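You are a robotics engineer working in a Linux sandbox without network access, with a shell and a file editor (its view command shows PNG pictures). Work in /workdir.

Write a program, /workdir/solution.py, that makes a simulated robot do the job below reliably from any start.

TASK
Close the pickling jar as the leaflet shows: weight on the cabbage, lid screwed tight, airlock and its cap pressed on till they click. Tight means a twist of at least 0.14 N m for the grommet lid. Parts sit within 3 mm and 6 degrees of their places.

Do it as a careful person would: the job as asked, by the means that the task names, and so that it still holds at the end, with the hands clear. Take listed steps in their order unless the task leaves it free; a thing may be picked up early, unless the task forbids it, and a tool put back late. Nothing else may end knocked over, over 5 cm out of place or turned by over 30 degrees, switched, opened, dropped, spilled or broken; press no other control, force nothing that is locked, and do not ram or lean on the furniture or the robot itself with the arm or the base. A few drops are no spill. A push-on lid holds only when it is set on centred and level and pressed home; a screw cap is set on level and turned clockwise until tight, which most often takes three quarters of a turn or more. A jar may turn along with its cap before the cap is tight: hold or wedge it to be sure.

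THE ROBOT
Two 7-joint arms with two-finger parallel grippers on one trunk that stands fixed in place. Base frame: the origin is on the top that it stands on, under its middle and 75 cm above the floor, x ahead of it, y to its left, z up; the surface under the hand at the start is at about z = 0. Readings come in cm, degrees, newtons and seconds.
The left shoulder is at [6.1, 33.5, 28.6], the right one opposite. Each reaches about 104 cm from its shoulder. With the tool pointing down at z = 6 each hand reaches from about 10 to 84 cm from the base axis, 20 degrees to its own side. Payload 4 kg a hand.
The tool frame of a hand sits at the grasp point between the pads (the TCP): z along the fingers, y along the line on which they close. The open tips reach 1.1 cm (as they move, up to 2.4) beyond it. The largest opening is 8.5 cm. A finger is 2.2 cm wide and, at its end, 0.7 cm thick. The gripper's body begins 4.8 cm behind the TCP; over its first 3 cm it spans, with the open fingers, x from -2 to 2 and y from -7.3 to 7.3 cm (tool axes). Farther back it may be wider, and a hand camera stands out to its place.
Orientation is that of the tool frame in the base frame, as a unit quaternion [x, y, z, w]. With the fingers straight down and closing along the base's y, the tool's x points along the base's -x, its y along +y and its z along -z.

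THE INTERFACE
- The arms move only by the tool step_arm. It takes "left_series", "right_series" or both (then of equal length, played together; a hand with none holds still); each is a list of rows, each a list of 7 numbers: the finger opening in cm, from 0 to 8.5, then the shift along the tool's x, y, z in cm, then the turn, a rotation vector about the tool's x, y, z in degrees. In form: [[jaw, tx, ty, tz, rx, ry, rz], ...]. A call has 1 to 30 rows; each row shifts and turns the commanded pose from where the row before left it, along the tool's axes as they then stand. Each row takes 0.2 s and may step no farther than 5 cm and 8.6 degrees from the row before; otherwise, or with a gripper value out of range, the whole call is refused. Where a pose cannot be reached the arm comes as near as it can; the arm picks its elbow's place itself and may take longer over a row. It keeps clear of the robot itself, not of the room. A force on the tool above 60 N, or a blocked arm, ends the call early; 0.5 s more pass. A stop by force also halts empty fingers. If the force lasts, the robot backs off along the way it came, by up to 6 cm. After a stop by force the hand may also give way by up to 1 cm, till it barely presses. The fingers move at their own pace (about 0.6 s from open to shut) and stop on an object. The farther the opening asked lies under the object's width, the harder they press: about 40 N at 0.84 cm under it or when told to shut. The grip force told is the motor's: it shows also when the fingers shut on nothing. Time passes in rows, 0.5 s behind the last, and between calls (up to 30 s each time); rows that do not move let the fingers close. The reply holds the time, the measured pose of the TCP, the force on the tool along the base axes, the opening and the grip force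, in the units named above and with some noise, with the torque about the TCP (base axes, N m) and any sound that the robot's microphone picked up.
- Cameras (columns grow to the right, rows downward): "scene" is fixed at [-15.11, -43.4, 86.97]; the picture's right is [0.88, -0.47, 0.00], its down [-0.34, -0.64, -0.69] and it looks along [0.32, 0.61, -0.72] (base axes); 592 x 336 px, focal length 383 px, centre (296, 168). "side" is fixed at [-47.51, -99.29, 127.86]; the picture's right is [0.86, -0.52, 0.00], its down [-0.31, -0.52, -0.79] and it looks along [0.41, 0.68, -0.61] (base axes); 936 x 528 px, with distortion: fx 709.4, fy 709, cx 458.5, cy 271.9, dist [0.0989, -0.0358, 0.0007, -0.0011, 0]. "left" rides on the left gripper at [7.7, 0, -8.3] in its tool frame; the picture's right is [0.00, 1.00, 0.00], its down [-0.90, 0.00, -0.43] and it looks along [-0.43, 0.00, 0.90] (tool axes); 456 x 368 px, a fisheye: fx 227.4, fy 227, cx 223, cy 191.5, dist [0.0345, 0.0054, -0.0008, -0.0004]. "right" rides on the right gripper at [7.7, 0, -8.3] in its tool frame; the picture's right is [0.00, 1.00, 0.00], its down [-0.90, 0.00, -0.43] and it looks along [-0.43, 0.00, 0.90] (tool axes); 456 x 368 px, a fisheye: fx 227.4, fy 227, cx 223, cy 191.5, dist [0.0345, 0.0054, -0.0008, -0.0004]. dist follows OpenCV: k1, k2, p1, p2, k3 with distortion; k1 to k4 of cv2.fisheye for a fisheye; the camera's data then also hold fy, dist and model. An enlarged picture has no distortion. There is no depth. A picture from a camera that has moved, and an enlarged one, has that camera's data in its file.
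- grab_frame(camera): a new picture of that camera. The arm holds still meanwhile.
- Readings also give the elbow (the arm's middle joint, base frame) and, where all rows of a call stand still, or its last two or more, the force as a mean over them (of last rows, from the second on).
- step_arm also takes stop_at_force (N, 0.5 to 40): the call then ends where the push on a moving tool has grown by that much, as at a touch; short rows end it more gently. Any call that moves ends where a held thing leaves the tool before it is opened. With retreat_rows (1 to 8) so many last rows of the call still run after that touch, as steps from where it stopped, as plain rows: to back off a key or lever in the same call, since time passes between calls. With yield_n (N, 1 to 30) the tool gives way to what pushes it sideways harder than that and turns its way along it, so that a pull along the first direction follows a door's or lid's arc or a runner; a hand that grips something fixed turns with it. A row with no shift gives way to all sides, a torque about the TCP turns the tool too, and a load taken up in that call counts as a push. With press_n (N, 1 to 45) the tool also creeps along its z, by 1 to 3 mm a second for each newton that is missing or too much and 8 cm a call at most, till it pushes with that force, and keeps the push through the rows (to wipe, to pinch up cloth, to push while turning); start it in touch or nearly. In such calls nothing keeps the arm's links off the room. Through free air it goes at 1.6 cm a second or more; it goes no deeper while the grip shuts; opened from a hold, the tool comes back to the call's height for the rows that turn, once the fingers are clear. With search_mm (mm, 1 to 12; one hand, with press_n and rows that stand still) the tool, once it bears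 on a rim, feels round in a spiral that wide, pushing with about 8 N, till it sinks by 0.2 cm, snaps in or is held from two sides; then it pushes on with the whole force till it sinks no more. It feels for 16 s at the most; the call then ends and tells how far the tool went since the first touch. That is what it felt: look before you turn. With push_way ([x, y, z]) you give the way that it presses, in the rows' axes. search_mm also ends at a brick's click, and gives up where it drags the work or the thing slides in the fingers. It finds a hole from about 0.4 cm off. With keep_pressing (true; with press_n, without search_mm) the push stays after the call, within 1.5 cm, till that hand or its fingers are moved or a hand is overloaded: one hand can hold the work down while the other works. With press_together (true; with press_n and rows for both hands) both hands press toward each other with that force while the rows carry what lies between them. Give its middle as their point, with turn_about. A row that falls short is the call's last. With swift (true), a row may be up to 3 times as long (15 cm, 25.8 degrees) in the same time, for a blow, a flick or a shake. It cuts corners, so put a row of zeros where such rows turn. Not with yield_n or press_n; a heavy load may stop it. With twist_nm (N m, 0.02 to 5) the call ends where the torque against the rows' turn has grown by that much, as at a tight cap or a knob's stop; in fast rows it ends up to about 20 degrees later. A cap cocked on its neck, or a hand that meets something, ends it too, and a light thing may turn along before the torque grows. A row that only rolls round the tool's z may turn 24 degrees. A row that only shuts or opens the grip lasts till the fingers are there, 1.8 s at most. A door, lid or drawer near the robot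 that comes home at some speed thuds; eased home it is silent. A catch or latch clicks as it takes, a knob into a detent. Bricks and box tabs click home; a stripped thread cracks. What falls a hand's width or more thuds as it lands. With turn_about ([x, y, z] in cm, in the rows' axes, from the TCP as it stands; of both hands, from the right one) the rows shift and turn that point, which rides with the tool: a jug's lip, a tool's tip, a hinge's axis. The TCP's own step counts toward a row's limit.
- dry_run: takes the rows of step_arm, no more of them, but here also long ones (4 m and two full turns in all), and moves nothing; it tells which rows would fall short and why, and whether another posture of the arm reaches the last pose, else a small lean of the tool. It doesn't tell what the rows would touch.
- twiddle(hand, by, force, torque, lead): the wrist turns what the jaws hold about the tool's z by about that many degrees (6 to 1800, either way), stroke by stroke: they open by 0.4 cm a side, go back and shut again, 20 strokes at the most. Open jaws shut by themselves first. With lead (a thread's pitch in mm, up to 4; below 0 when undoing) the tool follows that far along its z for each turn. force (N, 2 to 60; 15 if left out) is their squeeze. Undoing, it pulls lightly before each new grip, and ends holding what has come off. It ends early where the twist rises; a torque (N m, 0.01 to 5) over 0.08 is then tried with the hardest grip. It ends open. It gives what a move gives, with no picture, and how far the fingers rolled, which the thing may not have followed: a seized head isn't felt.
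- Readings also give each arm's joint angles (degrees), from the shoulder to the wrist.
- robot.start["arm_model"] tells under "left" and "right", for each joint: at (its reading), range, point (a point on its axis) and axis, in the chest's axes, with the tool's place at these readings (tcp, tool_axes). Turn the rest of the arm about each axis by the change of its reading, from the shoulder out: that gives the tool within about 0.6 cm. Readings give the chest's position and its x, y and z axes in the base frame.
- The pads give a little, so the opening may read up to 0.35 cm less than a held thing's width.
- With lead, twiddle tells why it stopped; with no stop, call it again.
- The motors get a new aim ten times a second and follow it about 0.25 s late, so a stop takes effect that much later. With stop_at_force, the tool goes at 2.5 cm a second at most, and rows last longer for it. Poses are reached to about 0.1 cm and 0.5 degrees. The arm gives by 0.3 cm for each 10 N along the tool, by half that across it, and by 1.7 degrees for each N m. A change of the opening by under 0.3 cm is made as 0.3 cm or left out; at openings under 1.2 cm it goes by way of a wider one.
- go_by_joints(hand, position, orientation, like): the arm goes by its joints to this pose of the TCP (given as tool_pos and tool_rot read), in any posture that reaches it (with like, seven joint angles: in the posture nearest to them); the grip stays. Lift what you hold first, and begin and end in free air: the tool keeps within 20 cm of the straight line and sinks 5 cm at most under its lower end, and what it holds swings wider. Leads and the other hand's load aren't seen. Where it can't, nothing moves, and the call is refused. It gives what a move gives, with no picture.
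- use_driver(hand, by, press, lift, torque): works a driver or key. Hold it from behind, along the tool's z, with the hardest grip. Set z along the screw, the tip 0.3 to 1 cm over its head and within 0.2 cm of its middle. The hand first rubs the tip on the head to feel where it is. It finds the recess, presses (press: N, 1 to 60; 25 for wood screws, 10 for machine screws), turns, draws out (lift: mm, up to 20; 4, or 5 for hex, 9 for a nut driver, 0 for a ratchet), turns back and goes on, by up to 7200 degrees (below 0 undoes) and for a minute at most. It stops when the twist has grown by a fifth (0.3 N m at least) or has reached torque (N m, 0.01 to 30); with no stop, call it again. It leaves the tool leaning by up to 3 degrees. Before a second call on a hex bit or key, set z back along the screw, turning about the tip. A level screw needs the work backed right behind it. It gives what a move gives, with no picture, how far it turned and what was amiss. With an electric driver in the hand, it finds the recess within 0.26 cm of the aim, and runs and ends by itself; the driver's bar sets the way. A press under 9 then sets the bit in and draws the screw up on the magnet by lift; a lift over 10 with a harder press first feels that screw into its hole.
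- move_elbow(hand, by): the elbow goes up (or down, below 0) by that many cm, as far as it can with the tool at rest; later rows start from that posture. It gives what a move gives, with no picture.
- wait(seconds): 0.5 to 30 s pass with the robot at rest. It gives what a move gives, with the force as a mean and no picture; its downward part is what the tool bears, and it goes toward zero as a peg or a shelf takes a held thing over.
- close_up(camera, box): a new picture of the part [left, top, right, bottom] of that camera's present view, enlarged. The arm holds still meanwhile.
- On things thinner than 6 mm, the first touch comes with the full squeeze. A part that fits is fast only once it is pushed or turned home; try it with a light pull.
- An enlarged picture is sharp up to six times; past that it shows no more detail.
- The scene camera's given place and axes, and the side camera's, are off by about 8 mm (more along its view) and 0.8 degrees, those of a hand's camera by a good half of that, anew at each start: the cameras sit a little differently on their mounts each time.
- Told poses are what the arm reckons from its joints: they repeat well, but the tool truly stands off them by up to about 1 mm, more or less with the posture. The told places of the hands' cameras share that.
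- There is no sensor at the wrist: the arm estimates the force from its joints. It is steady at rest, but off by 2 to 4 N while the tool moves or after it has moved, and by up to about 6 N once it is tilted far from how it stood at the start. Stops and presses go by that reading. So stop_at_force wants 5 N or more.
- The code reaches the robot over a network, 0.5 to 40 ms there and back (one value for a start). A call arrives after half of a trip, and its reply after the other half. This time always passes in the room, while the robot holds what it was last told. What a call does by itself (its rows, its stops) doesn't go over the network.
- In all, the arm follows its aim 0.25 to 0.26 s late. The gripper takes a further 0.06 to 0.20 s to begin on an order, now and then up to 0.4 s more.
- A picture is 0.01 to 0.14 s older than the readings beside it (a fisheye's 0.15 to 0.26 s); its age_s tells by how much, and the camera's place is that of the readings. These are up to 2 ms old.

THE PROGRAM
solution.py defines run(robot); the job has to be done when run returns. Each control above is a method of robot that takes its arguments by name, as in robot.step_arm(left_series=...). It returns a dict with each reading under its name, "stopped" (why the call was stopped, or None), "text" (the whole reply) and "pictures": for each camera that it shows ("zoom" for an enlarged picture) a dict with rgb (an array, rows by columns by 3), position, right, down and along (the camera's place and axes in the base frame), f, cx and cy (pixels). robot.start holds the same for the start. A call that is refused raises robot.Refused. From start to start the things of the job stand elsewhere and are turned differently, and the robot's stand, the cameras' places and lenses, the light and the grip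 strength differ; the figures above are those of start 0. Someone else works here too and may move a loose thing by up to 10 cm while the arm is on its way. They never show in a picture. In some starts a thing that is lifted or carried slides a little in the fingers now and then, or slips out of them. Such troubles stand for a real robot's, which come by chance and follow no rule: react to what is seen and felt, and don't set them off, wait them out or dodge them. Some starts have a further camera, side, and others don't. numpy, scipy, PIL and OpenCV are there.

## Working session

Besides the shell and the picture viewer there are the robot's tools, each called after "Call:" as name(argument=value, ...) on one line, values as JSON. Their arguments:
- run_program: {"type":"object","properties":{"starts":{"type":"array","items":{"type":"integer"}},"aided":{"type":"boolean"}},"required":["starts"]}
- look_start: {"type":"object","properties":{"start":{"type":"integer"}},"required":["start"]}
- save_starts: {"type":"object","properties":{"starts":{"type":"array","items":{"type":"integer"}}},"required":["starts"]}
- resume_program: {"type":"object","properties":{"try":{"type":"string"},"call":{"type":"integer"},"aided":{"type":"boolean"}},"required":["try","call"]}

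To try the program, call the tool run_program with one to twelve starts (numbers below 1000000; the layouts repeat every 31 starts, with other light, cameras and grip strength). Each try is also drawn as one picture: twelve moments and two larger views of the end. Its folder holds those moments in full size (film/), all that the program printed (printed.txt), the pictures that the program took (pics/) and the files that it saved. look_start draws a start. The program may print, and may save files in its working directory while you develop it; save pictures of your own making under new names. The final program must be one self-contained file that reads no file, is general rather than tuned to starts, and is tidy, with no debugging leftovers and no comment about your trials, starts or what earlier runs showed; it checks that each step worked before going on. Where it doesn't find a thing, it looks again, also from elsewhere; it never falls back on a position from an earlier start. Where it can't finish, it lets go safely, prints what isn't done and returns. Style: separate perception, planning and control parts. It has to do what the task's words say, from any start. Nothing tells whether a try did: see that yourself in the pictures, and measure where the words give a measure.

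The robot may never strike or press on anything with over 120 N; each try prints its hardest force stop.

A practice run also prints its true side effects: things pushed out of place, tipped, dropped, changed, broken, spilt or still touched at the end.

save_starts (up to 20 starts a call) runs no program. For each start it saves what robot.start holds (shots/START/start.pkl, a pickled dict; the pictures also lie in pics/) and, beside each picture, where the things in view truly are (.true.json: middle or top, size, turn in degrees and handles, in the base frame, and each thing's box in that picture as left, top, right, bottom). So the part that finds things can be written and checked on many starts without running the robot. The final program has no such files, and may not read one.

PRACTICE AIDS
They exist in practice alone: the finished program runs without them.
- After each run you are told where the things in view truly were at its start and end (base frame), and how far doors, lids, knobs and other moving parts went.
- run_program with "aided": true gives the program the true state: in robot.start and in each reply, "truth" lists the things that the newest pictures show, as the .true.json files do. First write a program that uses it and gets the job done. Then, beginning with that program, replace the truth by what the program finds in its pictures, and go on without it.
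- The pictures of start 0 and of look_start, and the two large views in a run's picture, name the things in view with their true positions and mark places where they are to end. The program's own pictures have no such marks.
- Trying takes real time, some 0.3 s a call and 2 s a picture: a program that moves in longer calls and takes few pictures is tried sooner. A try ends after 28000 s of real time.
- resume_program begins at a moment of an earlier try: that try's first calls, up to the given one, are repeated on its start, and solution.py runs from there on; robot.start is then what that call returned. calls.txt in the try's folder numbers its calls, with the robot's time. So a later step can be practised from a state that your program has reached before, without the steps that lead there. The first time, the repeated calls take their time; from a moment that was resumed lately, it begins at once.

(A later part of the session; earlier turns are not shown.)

```bash
cd /workdir && cat src/e_ctl.py; grep -n "STEP\|TROUBLE\|grip \|let go" runs/035_start65/log.txt | cut -c1-150 | head -40
```

```text
# ======================================================================================
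# Control
# ======================================================================================

class Trouble(Exception):
    """A step did not go as it should."""


class Hand:
    """Moves one arm and its gripper, and reads what they feel."""

    def __init__(self, robot, side, planner):
        self.robot, self.side, self.planner = robot, side, planner
        self.arm = Arm(robot.start, side)
        self.eye = Eye(robot, self, planner.bench)
        self.reply = robot.start
        self.jaw = OPEN
        self.load = None
        self.tries = 0          # how often the load has been brought to the jar in this grip
        self.settled = True
        self.parked = False
        self.pushing = False
        self.clicked = False
        self.way_out = None

    def reading(self, name):
        return np.array(self.reply[f"{self.side}_{name}"], float)

    @property
    def pose(self):
        return Pose(self.reading("tool_pos"), Rotation.from_quat(self.reading("tool_rot")).as_matrix())

    @property
    def width(self):
        return float(self.reading("gripper_width"))

    @property
    def load_place(self):
        return self.load.place.carried_by(self.pose)

    def call(self, control, **arguments):
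        """Use one of the robot's controls, and note what was heard and whether the load is still there."""
        self.reply, self.settled = control(**arguments), False
        self.arm.joints = self.reading("joint angles")
        sounds = " ".join(line for line in self.reply["text"].splitlines() if line.startswith("heard"))
        self.clicked |= "snap" in sounds or "click" in sounds
        if self.load and self.width < self.load.width - 0.45:
            part, self.load = self.load.part, None
            raise Trouble(f"the {part.name} is no longer in the fingers")
        return not self.reply["stopped"]

    def rest(self):
        """Let the arm settle, unless it has done so since it last moved."""
        if not self.settled:
            self.call(self.robot.wait, seconds=0.5)
            self.settled = True

    def run_rows(self, rows, **options):
        """Play rows; True if they ran to their end."""
        return all(self.call(self.robot.step_arm, **{f"{self.side}_series": rows[first:first + 30]}, **options)
                   for first in range(0, len(rows), 30))

    def rows(self, goals, length=4.0, degrees=8.0):
        rows, pose = [], self.pose
        for goal in goals:
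            for step in pose.steps_to(goal, length, degrees):
                shift, roll = pose.inner(step.origin), turn_vector(pose.axes.T @ step.axes)
                rows.append([self.jaw, *map(float, shift), *map(float, roll)])
                pose = step
        return rows

    def still(self, count):
        return [[self.jaw, 0, 0, 0, 0, 0, 0]] * count

    def can_follow(self, goals):
        answer = self.robot.dry_run(**{f"{self.side}_series": self.rows(goals, 100.0, 30.0)[:30]})
        return not answer.get(f"{self.side} hand would fall short")

    def move(self, *goals, length=3.0):
        """Go through poses in free air."""
        if not self.run_rows(self.rows(goals, length)) or norm(self.pose.origin - goals[-1].origin) > 0.6:
            self.rest()
            raise Trouble(f"the {self.side} hand did not get where it was sent")

    def feel(self, goal, length, force=6.0):
        """Go slowly toward a pose; True if something was met on the way."""
        for _ in range(4):
            before = self.pose.origin
            if self.run_rows(self.rows([goal], length), stop_at_force=force):
                return norm(self.pose.origin - goal.origin) > 0.5
            if norm(self.pose.origin - before) < 0.15:
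                break
        return True

    def set_jaw(self, width):
        if abs(width - self.jaw) > 0.01:
            self.jaw = float(width)
            self.run_rows(self.still(2))

    def grip(self, grasp):
        """Close on a part; the opening tells whether it is there."""
        load = grasp.load()
        self.set_jaw(max(load.width - 1.0, 0))
        if not load.width - 0.4 < self.width < grasp.span + 0.4:
            self.release(2.0)
            raise Trouble(f"the fingers did not close on the {load.part.name}")
        self.load, self.tries = load, 0

    def press(self, force, rows, **options):
        """Push straight down with a force while the rows play."""
        self.pushing = True
        return self.run_rows(rows, press_n=force, push_way=(-UP @ self.pose.axes).tolist(), **options)

    def ease(self):
        """Take the push off, so that the hand does not sink when it lets go."""
        if self.pushing:
            self.press(3, self.still(12))
            self.pushing = False

    def release(self, clearance):
        self.ease()
        width, self.load = self.width, None
        self.set_jaw(min(width + clearance, OPEN))

    def twist(self, pivot, degrees, force, **options):
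        """Turn clockwise about the upright through a point while pressing down; True if it ran to its end."""
        turns = np.linspace(0, -degrees, 1 + int(np.ceil(degrees / 5)))[1:]
        rows = self.rows([self.pose.turned(turn(step * UP), pivot) for step in turns])
        return self.press(force, rows + self.still(2 if degrees < 10 else 0), **options)

    def back_out(self):
        """Take any push off, and go back the way the hand came in."""
        self.ease()
        way_out, self.way_out = self.way_out, None
        if way_out:
            self.run_rows(self.rows([way_out], 1.5))

    def rise(self, height=TRAVEL_HEIGHT):
        self.back_out()
        missing = height - lowest_point(self.pose, self.width, self.load)
        if missing > 0.7:
            self.run_rows(self.rows(self.arm.climb(self.pose, missing)))

    def can_swing(self, joints):
        return self.planner.swing_is_clear(self.arm, joints, self.width, self.load)

    def swing(self, joints, splits=2):
        """Go by the joints to a posture in free air, in shorter legs if the robot refuses a long one."""
        self.parked = False
        pose, halfway = self.arm.forward(joints)[0], (self.arm.joints + joints) / 2
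        try:
            return self.call(self.robot.go_by_joints, hand=self.side, position=pose.origin.tolist(),
                             orientation=Rotation.from_matrix(pose.axes).as_quat().tolist(), like=joints.tolist())
        except self.robot.Refused:
            return splits > 0 and self.can_swing(joints) and self.swing(halfway, splits - 1) and self.swing(joints, splits - 1)

    def go_high(self, position):
        followed = self.arm.follow([Pose(np.array(position, float), tool_axes(0, 0))])
        return followed is not None and self.swing(followed[1][0])

    def go_home(self):
        return self.go_high((32, 0.7 * self.arm.shoulder[1], 45))

    def park(self):
        """Stand by, high up and to the arm's own side."""
        if not self.parked:
            spot = (22, 2 * self.arm.shoulder[1], 50)
            self.rise(TRAVEL_HEIGHT + 6)
            self.parked = self.go_high(spot) or (self.go_home() and self.go_high(spot))

    def enter(self, route):
        """Travel to the first pose of a route; False if the arm cannot get there or cannot follow it.

        A load goes low and on straight lines where that is possible.
        """
        self.back_out()
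        crossings = self.planner.crossings(self.arm, self.pose, route.poses[0], self.width, self.load) if self.load else []
        way = next((poses for poses in crossings if self.can_follow(poses + route.poses[1:])), None)
        if way is None:
            self.rise()
            way = route.lead
            arrived = self.can_swing(route.joints) and self.swing(route.joints) or self.go_home() and self.swing(route.joints)
            if not (arrived and self.can_follow(way + route.poses[1:])):
                return False
        self.move(*way)
        return True
1:   0.0    0 #0 STEP prepare
23: 100.6  149 #61 STEP weight
27: 118.6  173 #73   grip right weight 1.76 [ 28.89 -17.94   5.38]
37: 133.1  201 #87   let go weight off 0.00 [-0.02 -0.04] tilt 0.2
41: 142.9  213 #96 STEP screw_on
45: 158.3  229 #107   grip right lid 4.45 [27.72 15.43  5.29]
56: 174.1  260 #122   let go lid off 0.53 [-0.03  0.01] tilt 0.2
62: 198.1  284 #141   grip right lid 4.61 [21.92  1.87 18.12]
68: 217.3  316 #148   grip right lid 4.51 [22.    1.99 17.94]
74: 239.1  360 #155   grip right lid 4.51 [21.99  1.95 17.74]
80: 258.1  396 #162   grip right lid 4.56 [22.04  1.96 17.64]
88: 280.3  434 #174 STEP airlock cup
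92: 302.0  459 #185   grip right airlock cup 3.36 [13.09 17.22  4.46]
94: 303.4  462 #186 TROUBLE the airlock cup is no longer in the fingers
106: 335.7  517 #204 TROUBLE the airlock cup does not sit in its place
110: 344.7  531 #212 TROUBLE the airlock cup is not where it was
120: 364.2  563 #230 TROUBLE the airlock cup does not sit in its place
130: 383.9  596 #248 TROUBLE the airlock cup does not sit in its place
140: 408.4  629 #266 TROUBLE the airlock cup does not sit in its place
150: 428.3  663 #284 TROUBLE the airlock cup does not sit in its place
154: 436.2  677 #290 TROUBLE the airlock cup is not where it was
164: 454.6  714 #308 TROUBLE the airlock cup does not sit in its place
174: 481.9  753 #326 TROUBLE the airlock cup does not sit in its place
184: 513.1  797 #344 TROUBLE the airlock cup does not sit in its place
194: 535.7  834 #362 TROUBLE the airlock cup does not sit in its place
195: 535.7  834 #362 STEP leave
```

View /workdir/runs/035_start65/film.png

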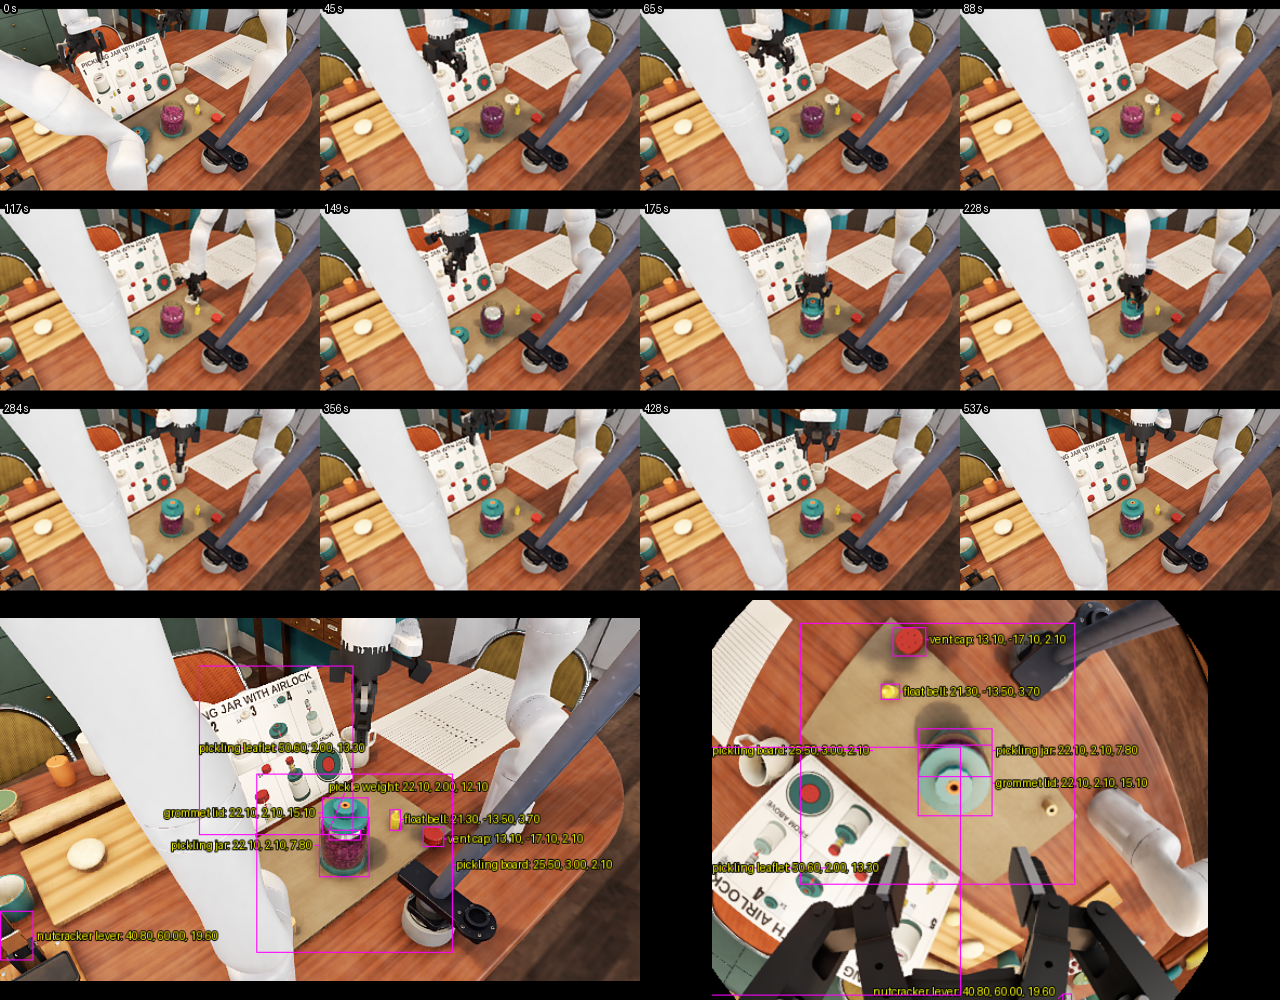

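```bash
cd /workdir && sed -n 88,120p runs/035_start65/log.txt | cut -c1-220; sed -n 180,192p runs/035_start65/calls.txt | cut -c1-300; echo; for s in 73 74 76 77; do echo == $s; grep -B4 -A3 "no longer\|has slid" runs/035_start$s/log.txt | cut -c1-200; done
```

```text
 280.3  434 #174 STEP airlock cup
 280.3  436 #174  pickups airlock cup deliveries 2s [('right', 3.5, 81, 0, 7.3), ('right', 3.5, 81, 0, 7.5), ('right', 3.5, 90, 0, 7.9)]
 295.0  450 #181    fit see airlock cup q0.99 s0.83 [10.91 23.91  2.81] t89.7 err [-0.06 -0.09  0.03] true tilt 90 r [80, 35, -1, 93, -6, 44, -150]
 300.2  455 #184     step 13 {'stop_at_force': 6.0} [13.02, 17.14, 4.47] F [-0.7, -1.1, 4.4] T -0.08 w 4.77 
 302.0  459 #185   grip right airlock cup 3.36 [13.09 17.22  4.46]
 303.4  462 #186     step 5 {} [12.92, 17.13, 10.38] F [-0.6, -0.5, 1.2] T 0.08 w 2.32 ['stopped in row 5 (right hand): the held thing left the tool; the commanded pose is now the']
 303.4  462 #186 TROUBLE the airlock cup is no longer in the fingers
 305.5  466 #187     step 8 {} [12.9, 17.15, 35.86] F [1.5, -1.4, 2.1] T 0.31 w 2.59 ['heard: thud']
 306.2  467 #188     step 1 {} [12.89, 17.12, 39.81] F [-1.0, -1.9, 1.3] T -0.02 w 2.59 ['heard: thud']
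 321.6  487 #192    fit see airlock cup q0.35 s0.28 [42.34 -9.91  1.76] t90.1 err [ 96.65 -45.51  74.95] true tilt 90 r [55, 15, -4, 68, 1, 97, 121]
 321.6  490 #193    fit see airlock cup q0.34 s0.27 [ 42.37 -15.32   1.67] t89.0 err [ 96.63 -42.12  74.95] true tilt 90 r [55, 15, -4, 68, 1, 97, 121]
 321.6  493 #194    fit see airlock cup q0.34 s0.28 [41.78  5.46  2.89] t90.6 err [ 96.13 -21.34  76.05] true tilt 90 r [55, 15, -4, 68, 1, 97, 121]
 321.6  495 #195    fit see airlock cup q0.36 s0.24 [ 12.27 -20.13   2.81] t89.5 err [ 70.97 -51.43  76.05] true tilt 90 r [55, 15, -4, 68, 1, 97, 121]
 321.6  498 #196    fit see airlock cup q0.30 s0.26 [42.29 23.02  1.74] t89.9 err [ 96.58 -12.58  74.95] true tilt 90 r [55, 15, -4, 68, 1, 97, 121]
 321.6  501 #197    fit see airlock cup q1.00 s0.74 [21.71  2.06 14.34] t0.0 err [ 76.01 -29.14  91.94] true tilt 90 r [55, 15, -4, 68, 1, 97, 121]
 335.7  514 #202    fit see lid q1.00 s0.81 [22.06  1.99 13.3 ] t0.3 err [-0.03 -0.1   0.  ] true tilt 0 offjar [0. 0.] r [68, 9, 2, 94, 0, 78, -21]
 335.7  515 #203    fit see airlock cup q0.43 s0.32 [23.19  3.47 14.33] t0.0 err [ 77.49 -27.73  91.93] true tilt 90 r [68, 9, 2, 94, 0, 78, -21]
 335.7  517 #204    fit see airlock cup q0.82 s0.63 [20.23 -0.96 14.65] t34.4 err [ 75.92 -30.1   91.48] true tilt 90 r [68, 9, 2, 94, 0, 78, -21]
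 335.7  517 #204 TROUBLE the airlock cup does not sit in its place
 337.6  522 #205  pickups airlock cup deliveries 3s [('right', 3.5, 20, 0, 3.8), ('right', 3.5, 27, 0, 4.0), ('right', 3.5, 20, 0, 4.0)]
 344.7  529 #211    fit see airlock cup q0.40 s0.27 [21.27  0.31 14.65] t34.4 err [ 76.96 -28.83  91.48] true tilt 90 r [65, 14, 1, 91, -2, 89, -8]
 344.7  531 #212    fit see airlock cup q0.67 s0.56 [22.6   3.28 12.6 ] t2.9 err [ 76.89 -28.15  90.19] true tilt 90 r [65, 14, 1, 91, -2, 89, -8]
 344.7  531 #212 TROUBLE the airlock cup is not where it was
 355.6  544 #218    fit see airlock cup q0.33 s0.27 [42.33 -9.91  1.76] t90.1 err [ 96.65 -45.51  74.95] true tilt 90 r [54, 16, -5, 68, 1, 97, 121]
 355.6  546 #219    fit see airlock cup q0.34 s0.26 [ 42.34 -15.02   1.73] t89.7 err [ 96.63 -41.82  74.95] true tilt 90 r [54, 16, -5, 68, 1, 97, 121]
 355.6  549 #220    fit see airlock cup q0.33 s0.28 [41.77  5.45  2.89] t90.5 err [ 96.12 -21.35  76.05] true tilt 90 r [54, 16, -5, 68, 1, 97, 121]
 355.6  552 #221    fit see airlock cup q0.35 s0.26 [ 12.26 -20.19   2.8 ] t89.4 err [ 70.96 -51.44  76.05] true tilt 90 r [54, 16, -5, 68, 1, 97, 121]
 355.6  554 #222    fit see airlock cup q0.31 s0.26 [42.28 23.02  1.74] t89.9 err [ 96.58 -12.58  74.95] true tilt 90 r [54, 16, -5, 68, 1, 97, 121]
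 355.6  556 #223    fit see airlock cup q1.00 s0.76 [21.7   2.07 14.34] t0.0 err [ 75.99 -29.13  91.94] true tilt 90 r [54, 16, -5, 68, 1, 97, 121]
 364.2  561 #228    fit see lid q1.00 s0.79 [22.06  2.01 13.31] t0.3 err [-0.05 -0.09  0.01] true tilt 0 offjar [0. 0.] r [60, 11, -5, 90, 1, 78, 115]
 364.2  562 #229    fit see airlock cup q0.46 s0.28 [21.41  1.94 14.33] t0.1 err [ 75.7  -29.27  91.93] true tilt 90 r [60, 11, -5, 90, 1, 78, 115]
 364.2  563 #230    fit see airlock cup q0.60 s0.39 [18.69  2.38 16.96] t3.4 err [ 73.1  -28.58  94.56] true tilt 90 r [60, 11, -5, 90, 1, 78, 115]
 364.2  563 #230 TROUBLE the airlock cup does not sit in its place
180 295.0 s wait
181 295.0 s close_up
182 296.4 s step_arm
183 297.1 s step_arm
184 300.2 s step_arm
185 302.0 s step_arm
186 303.4 s step_arm
187 305.5 s step_arm
188 306.2 s step_arm
189 320.6 s go_by_joints
190 321.6 s wait
191 321.6 s grab_frame
192 321.7 s close_up

== 73
 136.0  169 #72    fit see weight q1.00 s0.86 [ 30.6  -49.45   1.11] t0.1 err [ 0.   -0.05  0.01] true tilt 0 r [-31, 16, 8, 126, -4, 38, 132]
 140.8  173 #75     step 12 {'stop_at_force': 6.0} [30.55, -49.34, 5.36] F [-0.3, -0.9, 2.1] T -0.04 w 3.79 
 142.1  175 #76   grip right weight 1.76 [ 30.56 -49.36   5.38]
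 144.0  178 #77     step 5 {} [30.67, -49.43, 11.4] F [0.1, -1.1, -0.4] T -0.12 w 0.84 ['stopped in row 5 (right hand): the held thing left the tool; the commanded pose is now the']
 144.0  178 #77 TROUBLE the weight is no longer in the fingers
 144.7  179 #78     step 8 {} [30.69, -49.41, 14.31] F [0.8, -1.1, -0.4] T -0.3 w 0.84 ['stopped in row 2 (right hand): the held thing left the tool; the commanded pose is now the']
 153.1  187 #83    fit see weight q1.00 s0.89 [ 29.68 -49.73   1.1 ] t0.1 err [-0.02 -0.13  0.  ] true tilt 0 r [75, -12, 57, 90, 10, 96, 163]
 153.1  188 #84    fit see weight q0.34 s0.26 [ 27.36 -33.47  10.32] t0.0 err [-2.34 16.13  9.22] true tilt 0 r [75, -12, 57, 90, 10, 96, 163]
--
 165.7  201 #91    fit see weight q1.00 s0.85 [ 29.72 -49.66   1.11] t0.1 err [ 0.02 -0.06  0.01] true tilt 0 r [-26, 16, 16, 127, -7, 38, 137]
 170.6  205 #94     step 12 {'stop_at_force': 6.0} [29.7, -49.63, 5.42] F [0.1, -0.5, 2.1] T -0.01 w 3.84 
 171.9  207 #95   grip right weight 1.76 [ 29.71 -49.64   5.42]
 173.1  208 #96     step 4 {} [29.7, -49.62, 11.34] F [-0.9, -0.7, -1.1] T -0.04 w 0.89 ['stopped in row 4 (right hand): the held thing left the tool; the commanded pose is now the']
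 173.1  208 #96 TROUBLE the weight is no longer in the fingers
 181.9  217 #102    fit see weight q0.99 s0.89 [ 29.63 -49.6    1.1 ] t0.1 err [ 0.03 -0.09  0.  ] true tilt 0 r [75, -12, 58, 90, 10, 96, 163]
 181.9  218 #103    fit see weight q0.35 s0.26 [ 27.36 -33.45  10.32] t0.0 err [-2.24 16.05  9.22] true tilt 0 r [75, -12, 58, 90, 10, 96, 163]
 181.9  219 #104    fit see weight q0.91 s0.79 [ 27.04 -33.07  14.42] t8.3 err [-2.69 16.65 13.3 ] true tilt 0 r [75, -12, 58, 90, 10, 96, 163]
--
 196.5  232 #110    fit see weight q1.00 s0.93 [ 29.67 -49.5    1.11] t0.1 err [ 0.07 -0.    0.01] true tilt 0 r [-36, 11, 1, 131, 3, 42, 24]
 201.5  236 #113     step 12 {'stop_at_force': 6.0} [29.85, -49.57, 5.41] F [0.1, 0.0, 2.1] T -0.02 w 3.79 
 203.1  238 #114   grip right weight 1.8 [ 29.85 -49.57   5.42]
 204.3  240 #115     step 5 {} [29.84, -49.54, 10.08] F [0.0, -1.2, -1.4] T -0.06 w 0.79 ['stopped in row 4 (right hand): the held thing left the tool; the commanded pose is now the']
 204.3  240 #115 TROUBLE the weight is no longer in the fingers
 216.2  250 #121    fit see weight q0.99 s0.91 [ 29.54 -49.65   1.1 ] t0.0 err [-0.06 -0.15  0.  ] true tilt 0 r [74, -11, 58, 90, 10, 96, 164]
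 216.2  251 #122    fit see weight q0.36 s0.27 [ 27.33 -33.48  10.32] t0.0 err [-2.27 16.02  9.22] true tilt 0 r [74, -11, 58, 90, 10, 96, 164]
 216.2  253 #123    fit see weight q0.91 s0.79 [ 27.02 -33.09  14.37] t8.4 err [-2.71 16.64 13.25] true tilt 0 r [74, -11, 58, 90, 10, 96, 164]
== 74
 528.1  773 #294     step 12 {'stop_at_force': 6.0} [23.37, -26.41, 3.99] F [0.2, 0.9, 1.1] T 0.07 w 6.32 
 529.3  775 #295   grip right vent cap 4.29 [ 23.44 -26.46   3.99]
 531.6  780 #298    fit held vent cap q1.00 s0.90 [ 23.07 -26.42   7.06] t0.3 err [ 0.07 -0.01 -0.04] true tilt 0 r [22, 19, 1, 136, 0, 40, 0]
 534.9  786 #300     step 16 {} [23.04, -14.37, 27.97] F [0.8, -0.7, 0.0] T -0.01 w 3.33 ['heard: thud', 'stopped in row 13 (right hand): the held thing left the tool; the commanded pose is now th']
 534.9  786 #300 TROUBLE the vent cap is no longer in the fingers
 543.7  796 #306    fit see vent cap q1.00 s0.99 [25.12 -9.74  1.1 ] t0.0 err [0.02 0.06 0.  ] true tilt 180 r [52, 10, -4, 75, 1, 95, 124]
 543.7  797 #307    fit see vent cap q0.37 s0.25 [22.42 -2.71 22.33] t0.1 err [-2.68  7.09 21.23] true tilt 180 r [52, 10, -4, 75, 1, 95, 124]
 543.7  798 #308    fit see vent cap q0.39 s0.27 [23.36 -5.21 22.43] t24.5 err [-1.36  4.76 21.24] true tilt 180 r [52, 10, -4, 75, 1, 95, 124]
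--
1120.8 1686 #603     step 13 {'stop_at_force': 6.0} [28.6, 17.9, 3.89] F [0.4, -0.2, 0.1] T -0.12 w 6.29 
1122.1 1688 #604   grip right vent cap 4.16 [28.64 17.87  3.88]
1124.7 1693 #607    fit held vent cap q0.91 s0.85 [28.63 18.09  7.1 ] t0.2 err [ 0.03 -0.1  -0.1 ] true tilt 180 r [63, 40, 0, 91, -7, 40, 32]
1129.0 1700 #609     step 24 {} [21.1, 9.8, 36.27] F [1.2, 0.5, 1.0] T -0.09 w 3.28 ['heard: thud', 'stopped in row 17 (right hand): the held thing left the tool; the commanded pose is now th']
1129.0 1700 #609 TROUBLE the vent cap is no longer in the fingers
1129.0 1700 #609 STEP leave
1129.0 1700 #609 END
== 76
 388.5  549 #223     step 13 {'stop_at_force': 6.0} [25.86, -17.36, 4.06] F [-0.5, 2.0, -0.3] T 0.2 w 5.47 
 389.6  550 #224   grip right airlock cup 3.49 [ 25.85 -17.36   4.05]
 391.9  556 #227    fit held airlock cup q0.97 s0.88 [ 19.54 -17.38   8.85] t89.5 err [-0.06  0.06  0.09] true tilt 90 r [25, 30, -1, 120, -12, 54, -16]
 398.1  565 #229     step 25 {} [26.08, -15.05, 27.63] F [0.1, 2.8, -0.3] T 0.51 w 2.48 ['heard: thud', 'stopped in row 25 (right hand): the held thing left the tool; the commanded pose is now th']
 398.1  565 #229 TROUBLE the airlock cup is no longer in the fingers
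 404.4  574 #235    fit see airlock cup q0.34 s0.27 [ 42.27 -18.14   1.71] t89.5 err [11.73  5.76 -1.15] true tilt 90 r [56, 16, -3, 67, 1, 97, 121]
 404.4  576 #236    fit see airlock cup q0.30 s0.25 [42.2  -4.3   1.74] t89.9 err [11.71 10.8  -1.15] true tilt 90 r [56, 16, -3, 67, 1, 97, 121]
 404.4  578 #237    fit see airlock cup q1.00 s0.87 [ 27.04 -16.8    3.  ] t92.0 err [ 0.06  0.06 -0.05] true tilt 90 r [56, 16, -3, 67, 1, 97, 121]
--
 715.4 1010 #425     swing with load True
 716.9 1012 #427     move err [-0.    0.1  -0.05]
 717.7 1013 #428     move err [ 0.03 -0.01  0.02]
 718.7 1015 #430    fit held float bell q1.00 s0.71 [21.41  3.29 24.93] t7.4 err [-0.23  0.4   0.01] true tilt 4 offjar [-0.2  0.5] r [13, 28, 0, 127, -69, 86, -23]
 718.7 1015 #430 TROUBLE the float bell has slid in the fingers
 720.5 1017 #431   viewpoint lid 0.0s None
 720.5 1019 #432      dry_run right hand would fall short: row 5, 6, 7 (row 5: joint 6, 7 at its end (1 is at the shoulder); short by 1.6 cm and 17.0 degrees; another posture of the arm reaches the la
 720.5 1019 #433   REFUSED go_by_joints it found no way there; nothing moved
--
 741.0 1043 #445     swing with load True
 746.4 1049 #446     swing with load True
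 746.4 1049 #446     swing with load True
 748.2 1051 #448     step 5 {} [23.16, 0.05, 30.99] F [-0.3, 2.2, 2.1] T 0.31 w 0.0 ['heard: thud, thud', 'stopped in row 5 (right hand): the held thing left the tool; the commanded pose is now the']
 748.2 1051 #448 TROUBLE the float bell is no longer in the fingers
 761.1 1065 #454    fit see float bell q0.98 s0.79 [18.64 15.32  2.2 ] t91.0 err [-0.02  0.12  0.05] true tilt 89 r [56, 16, -3, 67, 1, 97, 121]
 761.1 1066 #455    fit see float bell q0.38 s0.37 [22.19  2.24 18.13] t1.8 err [  3.52 -10.32  18.63] true tilt 89 r [56, 16, -3, 67, 1, 97, 121]
 761.1 1067 #456    fit see float bell q0.28 s0.21 [23.95 -1.92 21.07] t23.7 err [  5.9  -13.62  21.35] true tilt 89 r [56, 16, -3, 67, 1, 97, 121]
== 77
 365.6  546 #226    fit see float bell q1.00 s0.92 [16.29 24.56  1.04] t89.8 err [0.09 0.06 0.05] true tilt 90 r [82, 39, -2, 88, -11, 55, -76]
 371.7  552 #229     step 13 {'stop_at_force': 6.0} [14.98, 24.67, 3.01] F [0.7, -0.6, 0.5] T 0.07 w 3.63 
 373.1  554 #230   grip right float bell 2.01 [14.99 24.67  3.04]
 377.6  562 #233     step 29 {} [15.91, 24.48, 27.12] F [1.4, -0.9, -0.5] T -0.02 w 1.06 ['heard: thud', 'stopped in row 9 (right hand): the held thing left the tool; the commanded pose is now the']
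 377.6  562 #233 TROUBLE the float bell is no longer in the fingers
 391.7  576 #239    fit see float bell q1.00 s0.84 [11.42 21.92  1.04] t89.7 err [0.01 0.02 0.05] true tilt 89 r [55, 27, -2, 51, 1, 102, 123]
 391.7  577 #240    fit see float bell q0.41 s0.36 [27.2   7.24 18.13] t1.8 err [ 15.74 -17.2   19.73] true tilt 89 r [55, 27, -2, 51, 1, 102, 123]
 391.7  579 #241    fit see float bell q0.60 s0.39 [27.19  7.3  20.91] t16.7 err [ 15.09 -17.46  22.4 ] true tilt 89 r [55, 27, -2, 51, 1, 102, 123]
```

```bash
cd /workdir && cat src/c_see.py
```

```text
# ======================================================================================
# Perception
# ======================================================================================

CONTRAST = 0.1      # the step in tint that counts as a clear edge


class View:
    """One picture, with the camera that took it."""

    def __init__(self, picture, mount):
        axes = np.array([picture["right"], picture["down"], picture["along"]], float).T
        self.told = Pose(np.array(picture["position"], float), Rotation.from_matrix(axes).as_matrix())
        self.mount = mount
        self.focal = np.array([picture["f"], picture.get("fy", picture["f"])])
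        self.centre = np.array([picture["cx"], picture["cy"]]) - 0.5
        self.lens = [*picture["dist"][::-1], 1.0] if picture.get("model") == "fisheye" else None
        self.rgb = np.asarray(picture["rgb"], np.float32)
        self.size = np.array(self.rgb.shape[1::-1])
        self.maps = {}

    @property
    def camera(self):
        return self.mount.correct(self.told)

    def project(self, points):
        local = self.camera.inner(points)
        if self.lens is None:
            return local[..., :2] / np.maximum(local[..., 2:], 1e-3) * self.focal + self.centre
        off_axis = np.arctan2(norm(local[..., :2]), local[..., 2])
        bent = off_axis * np.polyval(self.lens, off_axis ** 2)
        return unit(local[..., :2]) * bent[..., None] * self.focal + self.centre

    def shows(self, points):
        pixels = self.project(points)
        inside = np.all((pixels > 3) & (pixels < self.size - 4), axis=-1)
        return inside if self.lens is None else inside & (norm(pixels - self.centre) < 235)

    def pixels_per_cm(self, point):
        depth = norm(point - self.camera.origin) if self.lens else self.camera.inner(point)[2]
        return self.focal[0] / max(depth, 1.0)

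    def tint(self, name, blur):
        """A map that is high where the picture has a tint."""
        blur = round(max(blur, 0.8), 1)
        if (name, blur) not in self.maps:
            red, green, blue = cv2.split(cv2.GaussianBlur(self.rgb, (0, 0), blur) + 6)
            top = np.maximum(red, np.maximum(green, blue))
            warm, sunny, light = (red - green) / top, (green - blue) / top, np.log(top / 260)
            self.maps[name, blur] = {
                "pale": lambda: 0.3 * light - np.hypot(warm, sunny),
                "teal": lambda: -0.6 * warm,
                "yellow": lambda: 0.7 * sunny - 0.2 * np.abs(warm),
                "red": lambda: 0.6 * warm - 1.3 * np.abs(sunny),
                "purple": lambda: 0.4 * warm - sunny,
                "orange": lambda: 0.4 * (warm + sunny),
                "tan": lambda: -np.clip(warm, 0, 0.45) - np.clip(0.1 - sunny, 0, 0.1),
                "shade": lambda: 0.5 * np.log(green / 260)}[name]()
        return self.maps[name, blur]

    def read(self, name, pixels, blur):
        flat = pixels.reshape(len(pixels), -1, 2).astype(np.float32)
        values = cv2.remap(self.tint(name, blur), flat, None, cv2.INTER_LINEAR, borderMode=cv2.BORDER_REPLICATE)
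        return values.reshape(pixels.shape[:-1])


class Mount:
    """How a hand's camera truly sits, against the place that is told for it."""

    def __init__(self):
        self.error = np.zeros(6)
        self.known = False

    def correct(self, told, error=None):
        error = self.error if error is None else error
        return Pose(told.outer(error[:3]), told.axes @ turn(error[3:]))

    def calibrate(self, sightings, height, slack):
        """From (told camera pose, one point in the camera's frame) pairs and that point's height.

        Returns by how much each sighting is missed.
        """
        def misses(guess):
            miss = np.array([self.correct(told, guess[:6]).inner(guess[6:]) - seen for told, seen in sightings])
            rays = unit(np.array([seen for _, seen in sightings]))
            return miss - 0.6 * rays * np.sum(miss * rays, axis=1, keepdims=True)

        def residuals(guess):
            return np.concatenate([misses(guess).ravel() / 0.05, guess[:6] / 0.4, [(guess[8] - height) / slack]])

        told, seen = sightings[0]
        guess = least_squares(residuals, [*self.error, *self.correct(told).outer(seen)], loss="soft_l1").x
        self.error = guess[:6]
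        return norm(misses(guess))


def entry_depth(place, cylinders, eye, rays, shrink=0.0):
    """How far unit rays from the eye run before they enter one of a part's cylinders."""
    frame = Pose(place.foot, basis(place.axis))
    start, way = frame.inner(eye), rays @ frame.axes + 1e-9
    flat, mixed = norm(way[:, :2]) ** 2, way[:, :2] @ start[:2]
    depth = np.full(len(rays), np.inf)
    for radius, bottom, top, *_ in cylinders:
        root = mixed ** 2 - flat * (start[:2] @ start[:2] - (radius - shrink) ** 2)
        half = np.sqrt(np.maximum(root, 0))
        ends = (np.array([[bottom + shrink], [top - shrink]]) - start[2]) / way[:, 2]
        enter = np.maximum((-mixed - half) / flat, ends.min(axis=0))
        leave = np.minimum((-mixed + half) / flat, ends.max(axis=0))
        depth = np.minimum(depth, np.where((root > 0) & (enter < leave), enter, np.inf))
    return depth


@dataclass(frozen=True, eq=False)
class Edges:
    """Points on the edges of a part as a camera sees them. Normals point out of the tint."""
    points: np.ndarray
    normals: np.ndarray
    tints: np.ndarray


def visible_edges(part, place, eye, covered):
    """The outlines of a part's tints, its inner edges (tint "shade") and its marks (tint "line")."""
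    points, normals, tints = [], [], []
    for radius, bottom, top, tint in part.looks:
        count = int(16 + 16 * radius)
        rims = np.vstack([place.circle(radius, bottom, count), place.circle(radius, top, count)])
        tangents = np.cross(place.axis, rims - place.foot)
        spots, ways = [rims], [tangents]
        distance, level = place.polar(eye)
        if distance > radius:
            toward = (eye - place.at(level)) / distance
            heights = np.arange(bottom + 0.15, top, 0.25)[:, None]
            for side in (-1, 1):
                spoke = toward * radius / distance + side * np.cross(place.axis, toward) * np.sqrt(1 - (radius / distance) ** 2)
                spots.append(place.at(heights) + radius * spoke)
                ways.append(np.tile(place.axis, (len(heights), 1)))
        spots, ways = np.vstack(spots), unit(np.vstack(ways))
        rays = unit(spots - eye)
        across = np.cross(rays, ways)
        shown = (norm(across) > 0.3) & (entry_depth(place, part.looks, eye, rays, 0.01) > norm(spots - eye) - 0.1)
        across = unit(across)
        alike = [look for look in part.looks if look[3] == tint]
        plus, minus = (np.isfinite(entry_depth(place, alike, eye, unit(spots + sign * 0.12 * across - eye)))
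                       for sign in (1, -1))
        inner = plus & minus & (place.polar(spots)[1] > bottom + 0.01) & (part is not JAR)
        shown &= (plus != minus) | inner
        points.append(spots[shown])
        normals.append(np.where(plus[:, None], -across, across)[shown])
        tints.append(np.where(inner, "shade", tint)[shown])
    for radius, height in part.marks:
        spots = place.circle(radius, height, 72)
        spokes, rays = unit(spots - place.at(height)), unit(spots - eye)
        shown = np.sum(spokes * rays, axis=1) < -0.25
        points.append(spots[shown])
        normals.append(unit(np.cross(rays, np.cross(place.axis, spokes)))[shown])
        tints.append(np.full(shown.sum(), "line"))
    points, normals, tints = np.vstack(points), np.vstack(normals), np.concatenate(tints)
    free = ~covered(points)
    return Edges(points[free], normals[free], tints[free])


@dataclass(frozen=True, eq=False)
class Guess:
    """A place to begin a fit from, and how far the part may be off it along the given axes."""
    place: Place
    axes: np.ndarray
    shift: tuple
    swing: tuple


@dataclass(frozen=True, eq=False)
class Fit:
    place: Place
    quality: float      # the share of the outline that the picture bears out
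    score: float        # the same, with inner edges and the sharpness of the match counted in
    view: View          # None if the part was out of view

    def shows(self, part):
        """Whether the match is good enough to take it for that part; glass has weak edges."""
        return self.quality > (0.4 if part is JAR else 0.7)

    @property
    def sure(self):
        return self.quality > 0.88


class Fitter:
    """Fits the outline of a part to one picture.

    Against a cluttered background any change in brightness counts as an edge of a pale part.
    """

    def __init__(self, view, part, covered, cluttered=False):
        self.view, self.part, self.cluttered = view, part, cluttered
        self.covered = lambda points: covered(points) | ~view.shows(points)
        self.eye = view.camera.origin

    def steps(self, edges, offsets, span, shifts=np.zeros((1, 2))):
        """How clear the edge is at each point, at offsets along its normal or for shifts in pixels."""
        view, spots = self.view, edges.points[:, None] + offsets[:, None] * edges.normals[:, None]
        blur = 0.4 * span * view.pixels_per_cm(edges.points.mean(axis=0))
        inner, outer = (view.project(spots + sign * span * edges.normals[:, None]) + shifts for sign in (-1, 1))
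        drops = np.zeros(inner.shape[:2])
        for tint in set(edges.tints):
            rows = edges.tints == tint
            read = partial(view.read, blur=blur)
            within, without = inner[rows], outer[rows]
            if tint == "line":
                drops[rows] = np.minimum(read("shade", within), read("shade", without)) - read("shade", (within + without) / 2)
            elif tint != "shade":
                drops[rows] = read(tint, within) - read(tint, without)
            if tint == "shade" or (tint == "pale" and self.cluttered):
                drops[rows] = np.maximum(drops[rows], np.abs(read("shade", within) - read("shade", without)))
        return drops / CONTRAST

    def slide(self, guess, reach):
        """The guess moved along its first two axes to where its outline fits best, with a score."""
        edges = visible_edges(self.part, guess.place, self.eye, self.covered)
        rows = edges.tints != "shade"
        if rows.sum() < 12:
            return -1.0, guess
        edges = Edges(edges.points[rows], edges.normals[rows], edges.tints[rows])
        ticks = np.arange(-reach, reach + 0.01, 0.25)
        moves = np.array(list(itertools.product(ticks, ticks))) @ guess.axes[:, :2].T
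        middle = self.part.middle(guess.place)
        shifts = self.view.project(middle + moves) - self.view.project(middle)
        scores = np.tanh(self.steps(edges, np.zeros(1), 0.25, shifts) / 1.5).mean(axis=0)
        best = np.argmax(scores - 0.03 * norm(moves) / max(reach, 1))
        return scores[best], replace(guess, place=Place(guess.place.foot + moves[best], guess.place.axis))

    def refine(self, guess):
        """Draw the outline onto the nearest edges, held back by what the guess allows."""
        part, place = self.part, guess.place
        grain = max(0.06, 1.6 / self.view.pixels_per_cm(part.middle(place)))
        stiffness = np.zeros((6, 6))
        stiffness[:3, :3] = guess.axes.T / np.array(guess.shift)[:, None]
        stiffness[3:, 3:] = guess.axes.T / np.radians(guess.swing)[:, None]
        for window in (0.6, 0.5, 0.35, 0.25, 0.2, 0.15, 0.15):
            edges = visible_edges(part, place, self.eye, self.covered)
            outline = edges.tints != "shade"
            if outline.sum() < 12:
                return Fit(place, 0.0, 0.0, None)
            offsets = np.linspace(-window, window, 25)
            drops = self.steps(edges, offsets, max(grain, window / 4))
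            summits = drops >= cv2.dilate(drops, np.ones((1, 5), np.uint8))
            liked = summits * np.tanh(np.maximum(drops, 0)) * np.exp(-0.5 * (offsets / (0.7 * window)) ** 2)
            peak = np.abs(offsets - offsets[liked.argmax(axis=1)][:, None]) <= 1.5 * grain
            height = np.where(peak, drops, 0).max(axis=1)
            crest = np.maximum(np.where(peak, drops, 0) - 0.6 * height[:, None], 0) + 1e-9
            found = crest @ offsets / crest.sum(axis=1)
            strength = np.clip(height, 0, 1)
            middle = part.middle(place)
            slopes = np.hstack([edges.normals, np.cross(edges.points - middle, edges.normals)])
            strayed = np.concatenate([middle - part.middle(guess.place), np.cross(guess.place.axis, place.axis)])
            change = np.zeros(6)
            for spread in (window, window / 2, window / 4):
                weights = strength * np.where(outline, 1, 0.3) / (1 + ((found - slopes @ change) / spread) ** 2)
                weights = np.sqrt(weights / len(weights)) / 0.012
                change = np.linalg.lstsq(np.vstack([slopes * weights[:, None], stiffness]),
                                         np.concatenate([found * weights, -stiffness @ strayed]), rcond=None)[0]
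            axis = turn(np.degrees(change[3:])) @ place.axis
            place = Place(middle + change[:3] - axis * part.height / 2, axis)
        miss = np.abs(found - slopes @ change)
        clear = np.clip(2 * height, 0, 1)
        sharp = clear * np.exp(-0.5 * (miss / 0.05) ** 2)
        return Fit(place, (clear * (miss < 0.11))[outline].mean(),
                   np.average(sharp, weights=np.where(outline, 1, 0.5)), self.view)

    def best(self, guesses, reach):
        slid = sorted((self.slide(guess, reach) for guess in guesses), key=lambda entry: -entry[0])
        return max((self.refine(guess) for _, guess in slid[:4]), key=lambda fit: fit.score)


def resting_guesses(bench, part, spot, slack):
    """The ways in which a part can rest with its middle over a spot; slack is the doubt in height."""
    def guess(axis, height, swing, doubt=slack):
        middle = np.array([*spot[:2], height])
        return Guess(Place(middle - axis * part.height / 2, axis), np.eye(3), (3, 3, doubt), swing)

    local = bench.board.inner(spot)[:2]
    outside = np.abs(local) - BOARD_HALF
    floors = [floor for floor, possible in ((BOARD_TOP, outside.max() < 1.5), (0.0, outside.max() > -0.5)) if possible]
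    guesses = [guess(UP, floor + part.height / 2, (0.5, 0.5, 1)) for floor in floors]
    if part in (CUP, BELL):
        guesses += [guess(heading(azimuth), floor + part.radius, (3, 3, 30))
                    for floor in floors for azimuth in range(0, 360, 15)]
    side = np.argmax(outside)
    if part is not JAR and -1 < outside[side] < part.extent:
        outward = bench.board.axes[:, side] * np.sign(local[side])
        if part in (CUP, BELL):
            guesses += [guess(unit(turn(azimuth * UP) @ outward - 0.25 * UP) * sign, 0.6 + part.radius, (8, 8, 30), 0.5)
                        for sign in (1, -1) for azimuth in range(-60, 61, 20)]
        else:
            tilt = np.arcsin(BOARD_TOP / (part.radius + 0.6))
            axis = np.cos(tilt) * UP + np.sin(tilt) * outward
            guesses.append(guess(axis, part.radius * np.sin(tilt) + axis[2] * part.height / 2, (4, 4, 1), 0.3))
    return guesses


def bench_map(view, tint, height, step):
    """A tint as seen from above on a level plane, with the grid points and which of them are in view."""
    xs, ys = np.arange(0, 62, step), np.arange(-90, 70, step)
    grid = np.stack(np.broadcast_arrays(xs[:, None], ys, height), axis=-1)
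    pixels = view.project(grid)
    return view.read(tint, pixels, 0.8), grid, view.shows(grid) & (pixels[..., 1] < 225)


def find_board(view):
    """The best match of the board's rectangle in a picture from above: score and pose."""
    step = 0.25
    tan, grid, shown = bench_map(view, "tan", BOARD_TOP, step)
    slopes = [np.clip(cv2.Sobel(cv2.GaussianBlur(tan, (0, 0), 1.2), -1, *order) / 0.25, -1, 1) * shown
              for order in ((0, 1), (1, 0))]
    share = np.linspace(-0.95, 0.95, 30)
    rim = [(np.roll([sign, along], side) * BOARD_HALF, side, sign)
           for side in (0, 1) for sign in (-1, 1) for along in share]
    margin = 120
    padded = np.pad(slopes, ((0, 0), (margin, margin), (margin, margin)))
    best = (-1.0, None)
    for yaw in np.arange(-12, 12.1, 0.5):
        axes, total = turn(yaw * UP), np.zeros(tan.shape, np.float32)
        for point, side, sign in rim:
            row, column = margin + np.round(axes[:2, :2] @ point / step).astype(int)
            total -= sign * padded[side, row:row + tan.shape[0], column:column + tan.shape[1]]
        cell = np.unravel_index(total.argmax(), total.shape)
        if total[cell] / len(rim) > best[0]:
            best = (total[cell] / len(rim), Pose(grid[cell] * [1, 1, 0], axes))
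    return best


def find_blobs(view, bench, part, count):
    """Spots on the bench where a patch of a part's tint and size stands out."""
    radius, bottom, top, tint = part.looks[0]
    step = 0.4
    height = BOARD_TOP + (top - 2 if part is JAR else min(radius, top / 2 + 0.3))
    values, grid, shown = bench_map(view, tint, height, step)

    def disc(size):
        return cv2.getStructuringElement(cv2.MORPH_ELLIPSE, (2 * int(size / step) + 1,) * 2)

    values = cv2.morphologyEx(cv2.GaussianBlur(values, (0, 0), 0.7), cv2.MORPH_CLOSE, disc(0.4 * radius))
    patches = cv2.morphologyEx(values, cv2.MORPH_OPEN, disc(0.62 * radius))
    patches = cv2.GaussianBlur(patches - cv2.morphologyEx(patches, cv2.MORPH_OPEN, disc(radius + 1.6)), (0, 0), 0.5 * radius / step)
    points = grid.reshape(-1, 3)
    patches[~shown | (bench.fixture_distance(points * [1, 1, 0] + 2 * UP) < 0).reshape(shown.shape)] = 0
    peaks = np.flatnonzero((patches == cv2.dilate(patches, disc(2.5))) & (patches > 0.03))
    return points[peaks[np.argsort(-patches.ravel()[peaks])][:count]]


class Eye:
    """The camera on one hand: measures parts on the bench, on the jar and in the fingers."""

    def __init__(self, robot, hand, bench):
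        self.robot, self.hand, self.bench = robot, hand, bench
        self.mount = Mount()
        self.whole = View(robot.start["pictures"][hand.side], self.mount)

    def overview(self):
        self.hand.rest()
        return View(self.robot.grab_frame(camera=self.hand.side)["pictures"][self.hand.side], self.mount)

    def close_up(self, centre, radius):
        """An enlarged picture of what lies within a radius of a point; None if that is out of view."""
        self.hand.rest()
        whole, pose = self.whole, self.hand.pose
        whole.told = Pose(pose.outer(CAMERA.origin), pose.axes @ CAMERA.axes)
        if not whole.shows(centre):
            return None
        pixels = whole.project(Place(centre, unit(centre - whole.camera.origin)).circle(1.1 * radius, 0, 12))
        middle, half = (pixels.max(axis=0) + pixels.min(axis=0)) / 2, max(np.ptp(pixels, axis=0).max() / 2, 32)
        box = np.clip([middle - half, middle + half], 0, whole.size).astype(int)
        return View(self.robot.close_up(camera=self.hand.side, box=box.ravel().tolist())["pictures"]["zoom"], self.mount)

    def fitter(self, view, part, cluttered=False):
        """A fitter that leaves out what the fingers and the other parts hide."""
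        hand, eye = self.hand, view.camera.origin
        pose, load = hand.pose, hand.load
        others = [(other, place) for other, place in self.bench.places.items()
                  if other is not part and other is not (load and load.part)]

        def covered(points):
            hidden = is_hidden(pose.inner(eye), pose.inner(points), hand.width, None if load and load.part is part else load)
            for other, place in others:
                if (part, other) not in ((WEIGHT, JAR), (BELL, CUP)) or place.polar(points)[0].min() > other.radius:
                    hidden |= entry_depth(place, other.looks, eye, unit(points - eye), -0.1) < norm(points - eye) - 0.4
            return hidden

        return Fitter(view, part, covered, cluttered)

    def measure(self, part, guesses, reach):
        view = self.close_up(part.middle(guesses[0].place), part.extent + reach + 0.5)
        return self.fitter(view, part).best(guesses, reach) if view else Fit(guesses[0].place, 0.0, 0.0, None)

    def resting(self, part, spot, reach=2.5):
        """A part that rests on the bench within reach of a spot."""
        return self.measure(part, resting_guesses(self.bench, part, spot, 0.04 if self.mount.known else 0.5), reach)

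    def near(self, part, place, slack, swing=0.7, reach=1.5):
        """A part that stands near a place; slack and swing are the doubts in its height and its tilt."""
        return self.measure(part, [Guess(place, np.eye(3), (3, 3, slack), (swing, swing, 1))], reach)

    def on_jar(self, part, expected):
        """A part that should be at a place on the jar, but may have stuck higher up or askew."""
        fit = self.near(part, expected, 0.05, 4 if part is BELL else 0.7)
        if fit.quality > 0.8 and part.sits(fit.place, self.bench.places[JAR]):
            return fit
        axes = [UP, *(unit(UP + 0.35 * heading(azimuth)) for azimuth in range(0, 360, 60))]
        guesses = [Guess(Place(expected.at(height + part.height / 2) - axis * part.height / 2, axis),
                         np.eye(3), (3, 3, 0.7), (10, 10, 1))
                   for height in np.linspace(0, part.entry, 3) for axis in axes]
        return max(fit, self.measure(part, guesses, 3.0), key=lambda entry: entry.score)

    def search(self, view, part):
        """The best fit of a part among the likely spots of an overview, or None."""
        fits = []
        for spot in find_blobs(view, self.bench, part, 5):
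            if all(other is part or other.distance(place, spot[None]) > 0 for other, place in self.bench.places.items()):
                fits.append(self.resting(part, spot))
                if fits[-1].quality > (0.6 if part is JAR else 0.9):
                    break
        best = max(fits, key=lambda fit: fit.quality, default=None)
        return best if best and best.shows(part) else None

    def held(self):
        """The part in the fingers, which may have slid or swung between the pads."""
        self.hand.rest()
        pose, load = self.hand.pose, self.hand.load
        place, axes = load.place.carried_by(pose), pose.axes[:, [0, 2, 1]]
        view = self.close_up(load.part.middle(place), load.part.extent + 1.5)
        fitter = self.fitter(view, load.part, True)
        fit = fitter.refine(Guess(place, axes, (0.25, 0.25, 0.04), (1, 1, 3)))
        if norm(load.part.middle(fit.place) - load.part.middle(place)) < 0.3:   # no slide: the grip tells more
            fit = fitter.refine(Guess(place, axes, (0.07, 0.07, 0.04), (1, 1, 3)))
        if not fit.sure or fit.score < 0.8:
            pivot, guesses = pose.outer((0, 0, tip_reach(load.width) - 0.8)), []
            for swing in (0, 7, -7, 15, -15, 25, -25):
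                rotation = turn(swing * pose.axes[:, 1])
                swung = Place(pivot + rotation @ (place.foot - pivot), rotation @ place.axis)
                guesses.append(Guess(swung, axes, (1, 1, 0.04), (2, 2, 10)))
            other = fitter.best(guesses, 1.5)
            fit = other if other.score > fit.score + 0.06 else fit
        return fit
```

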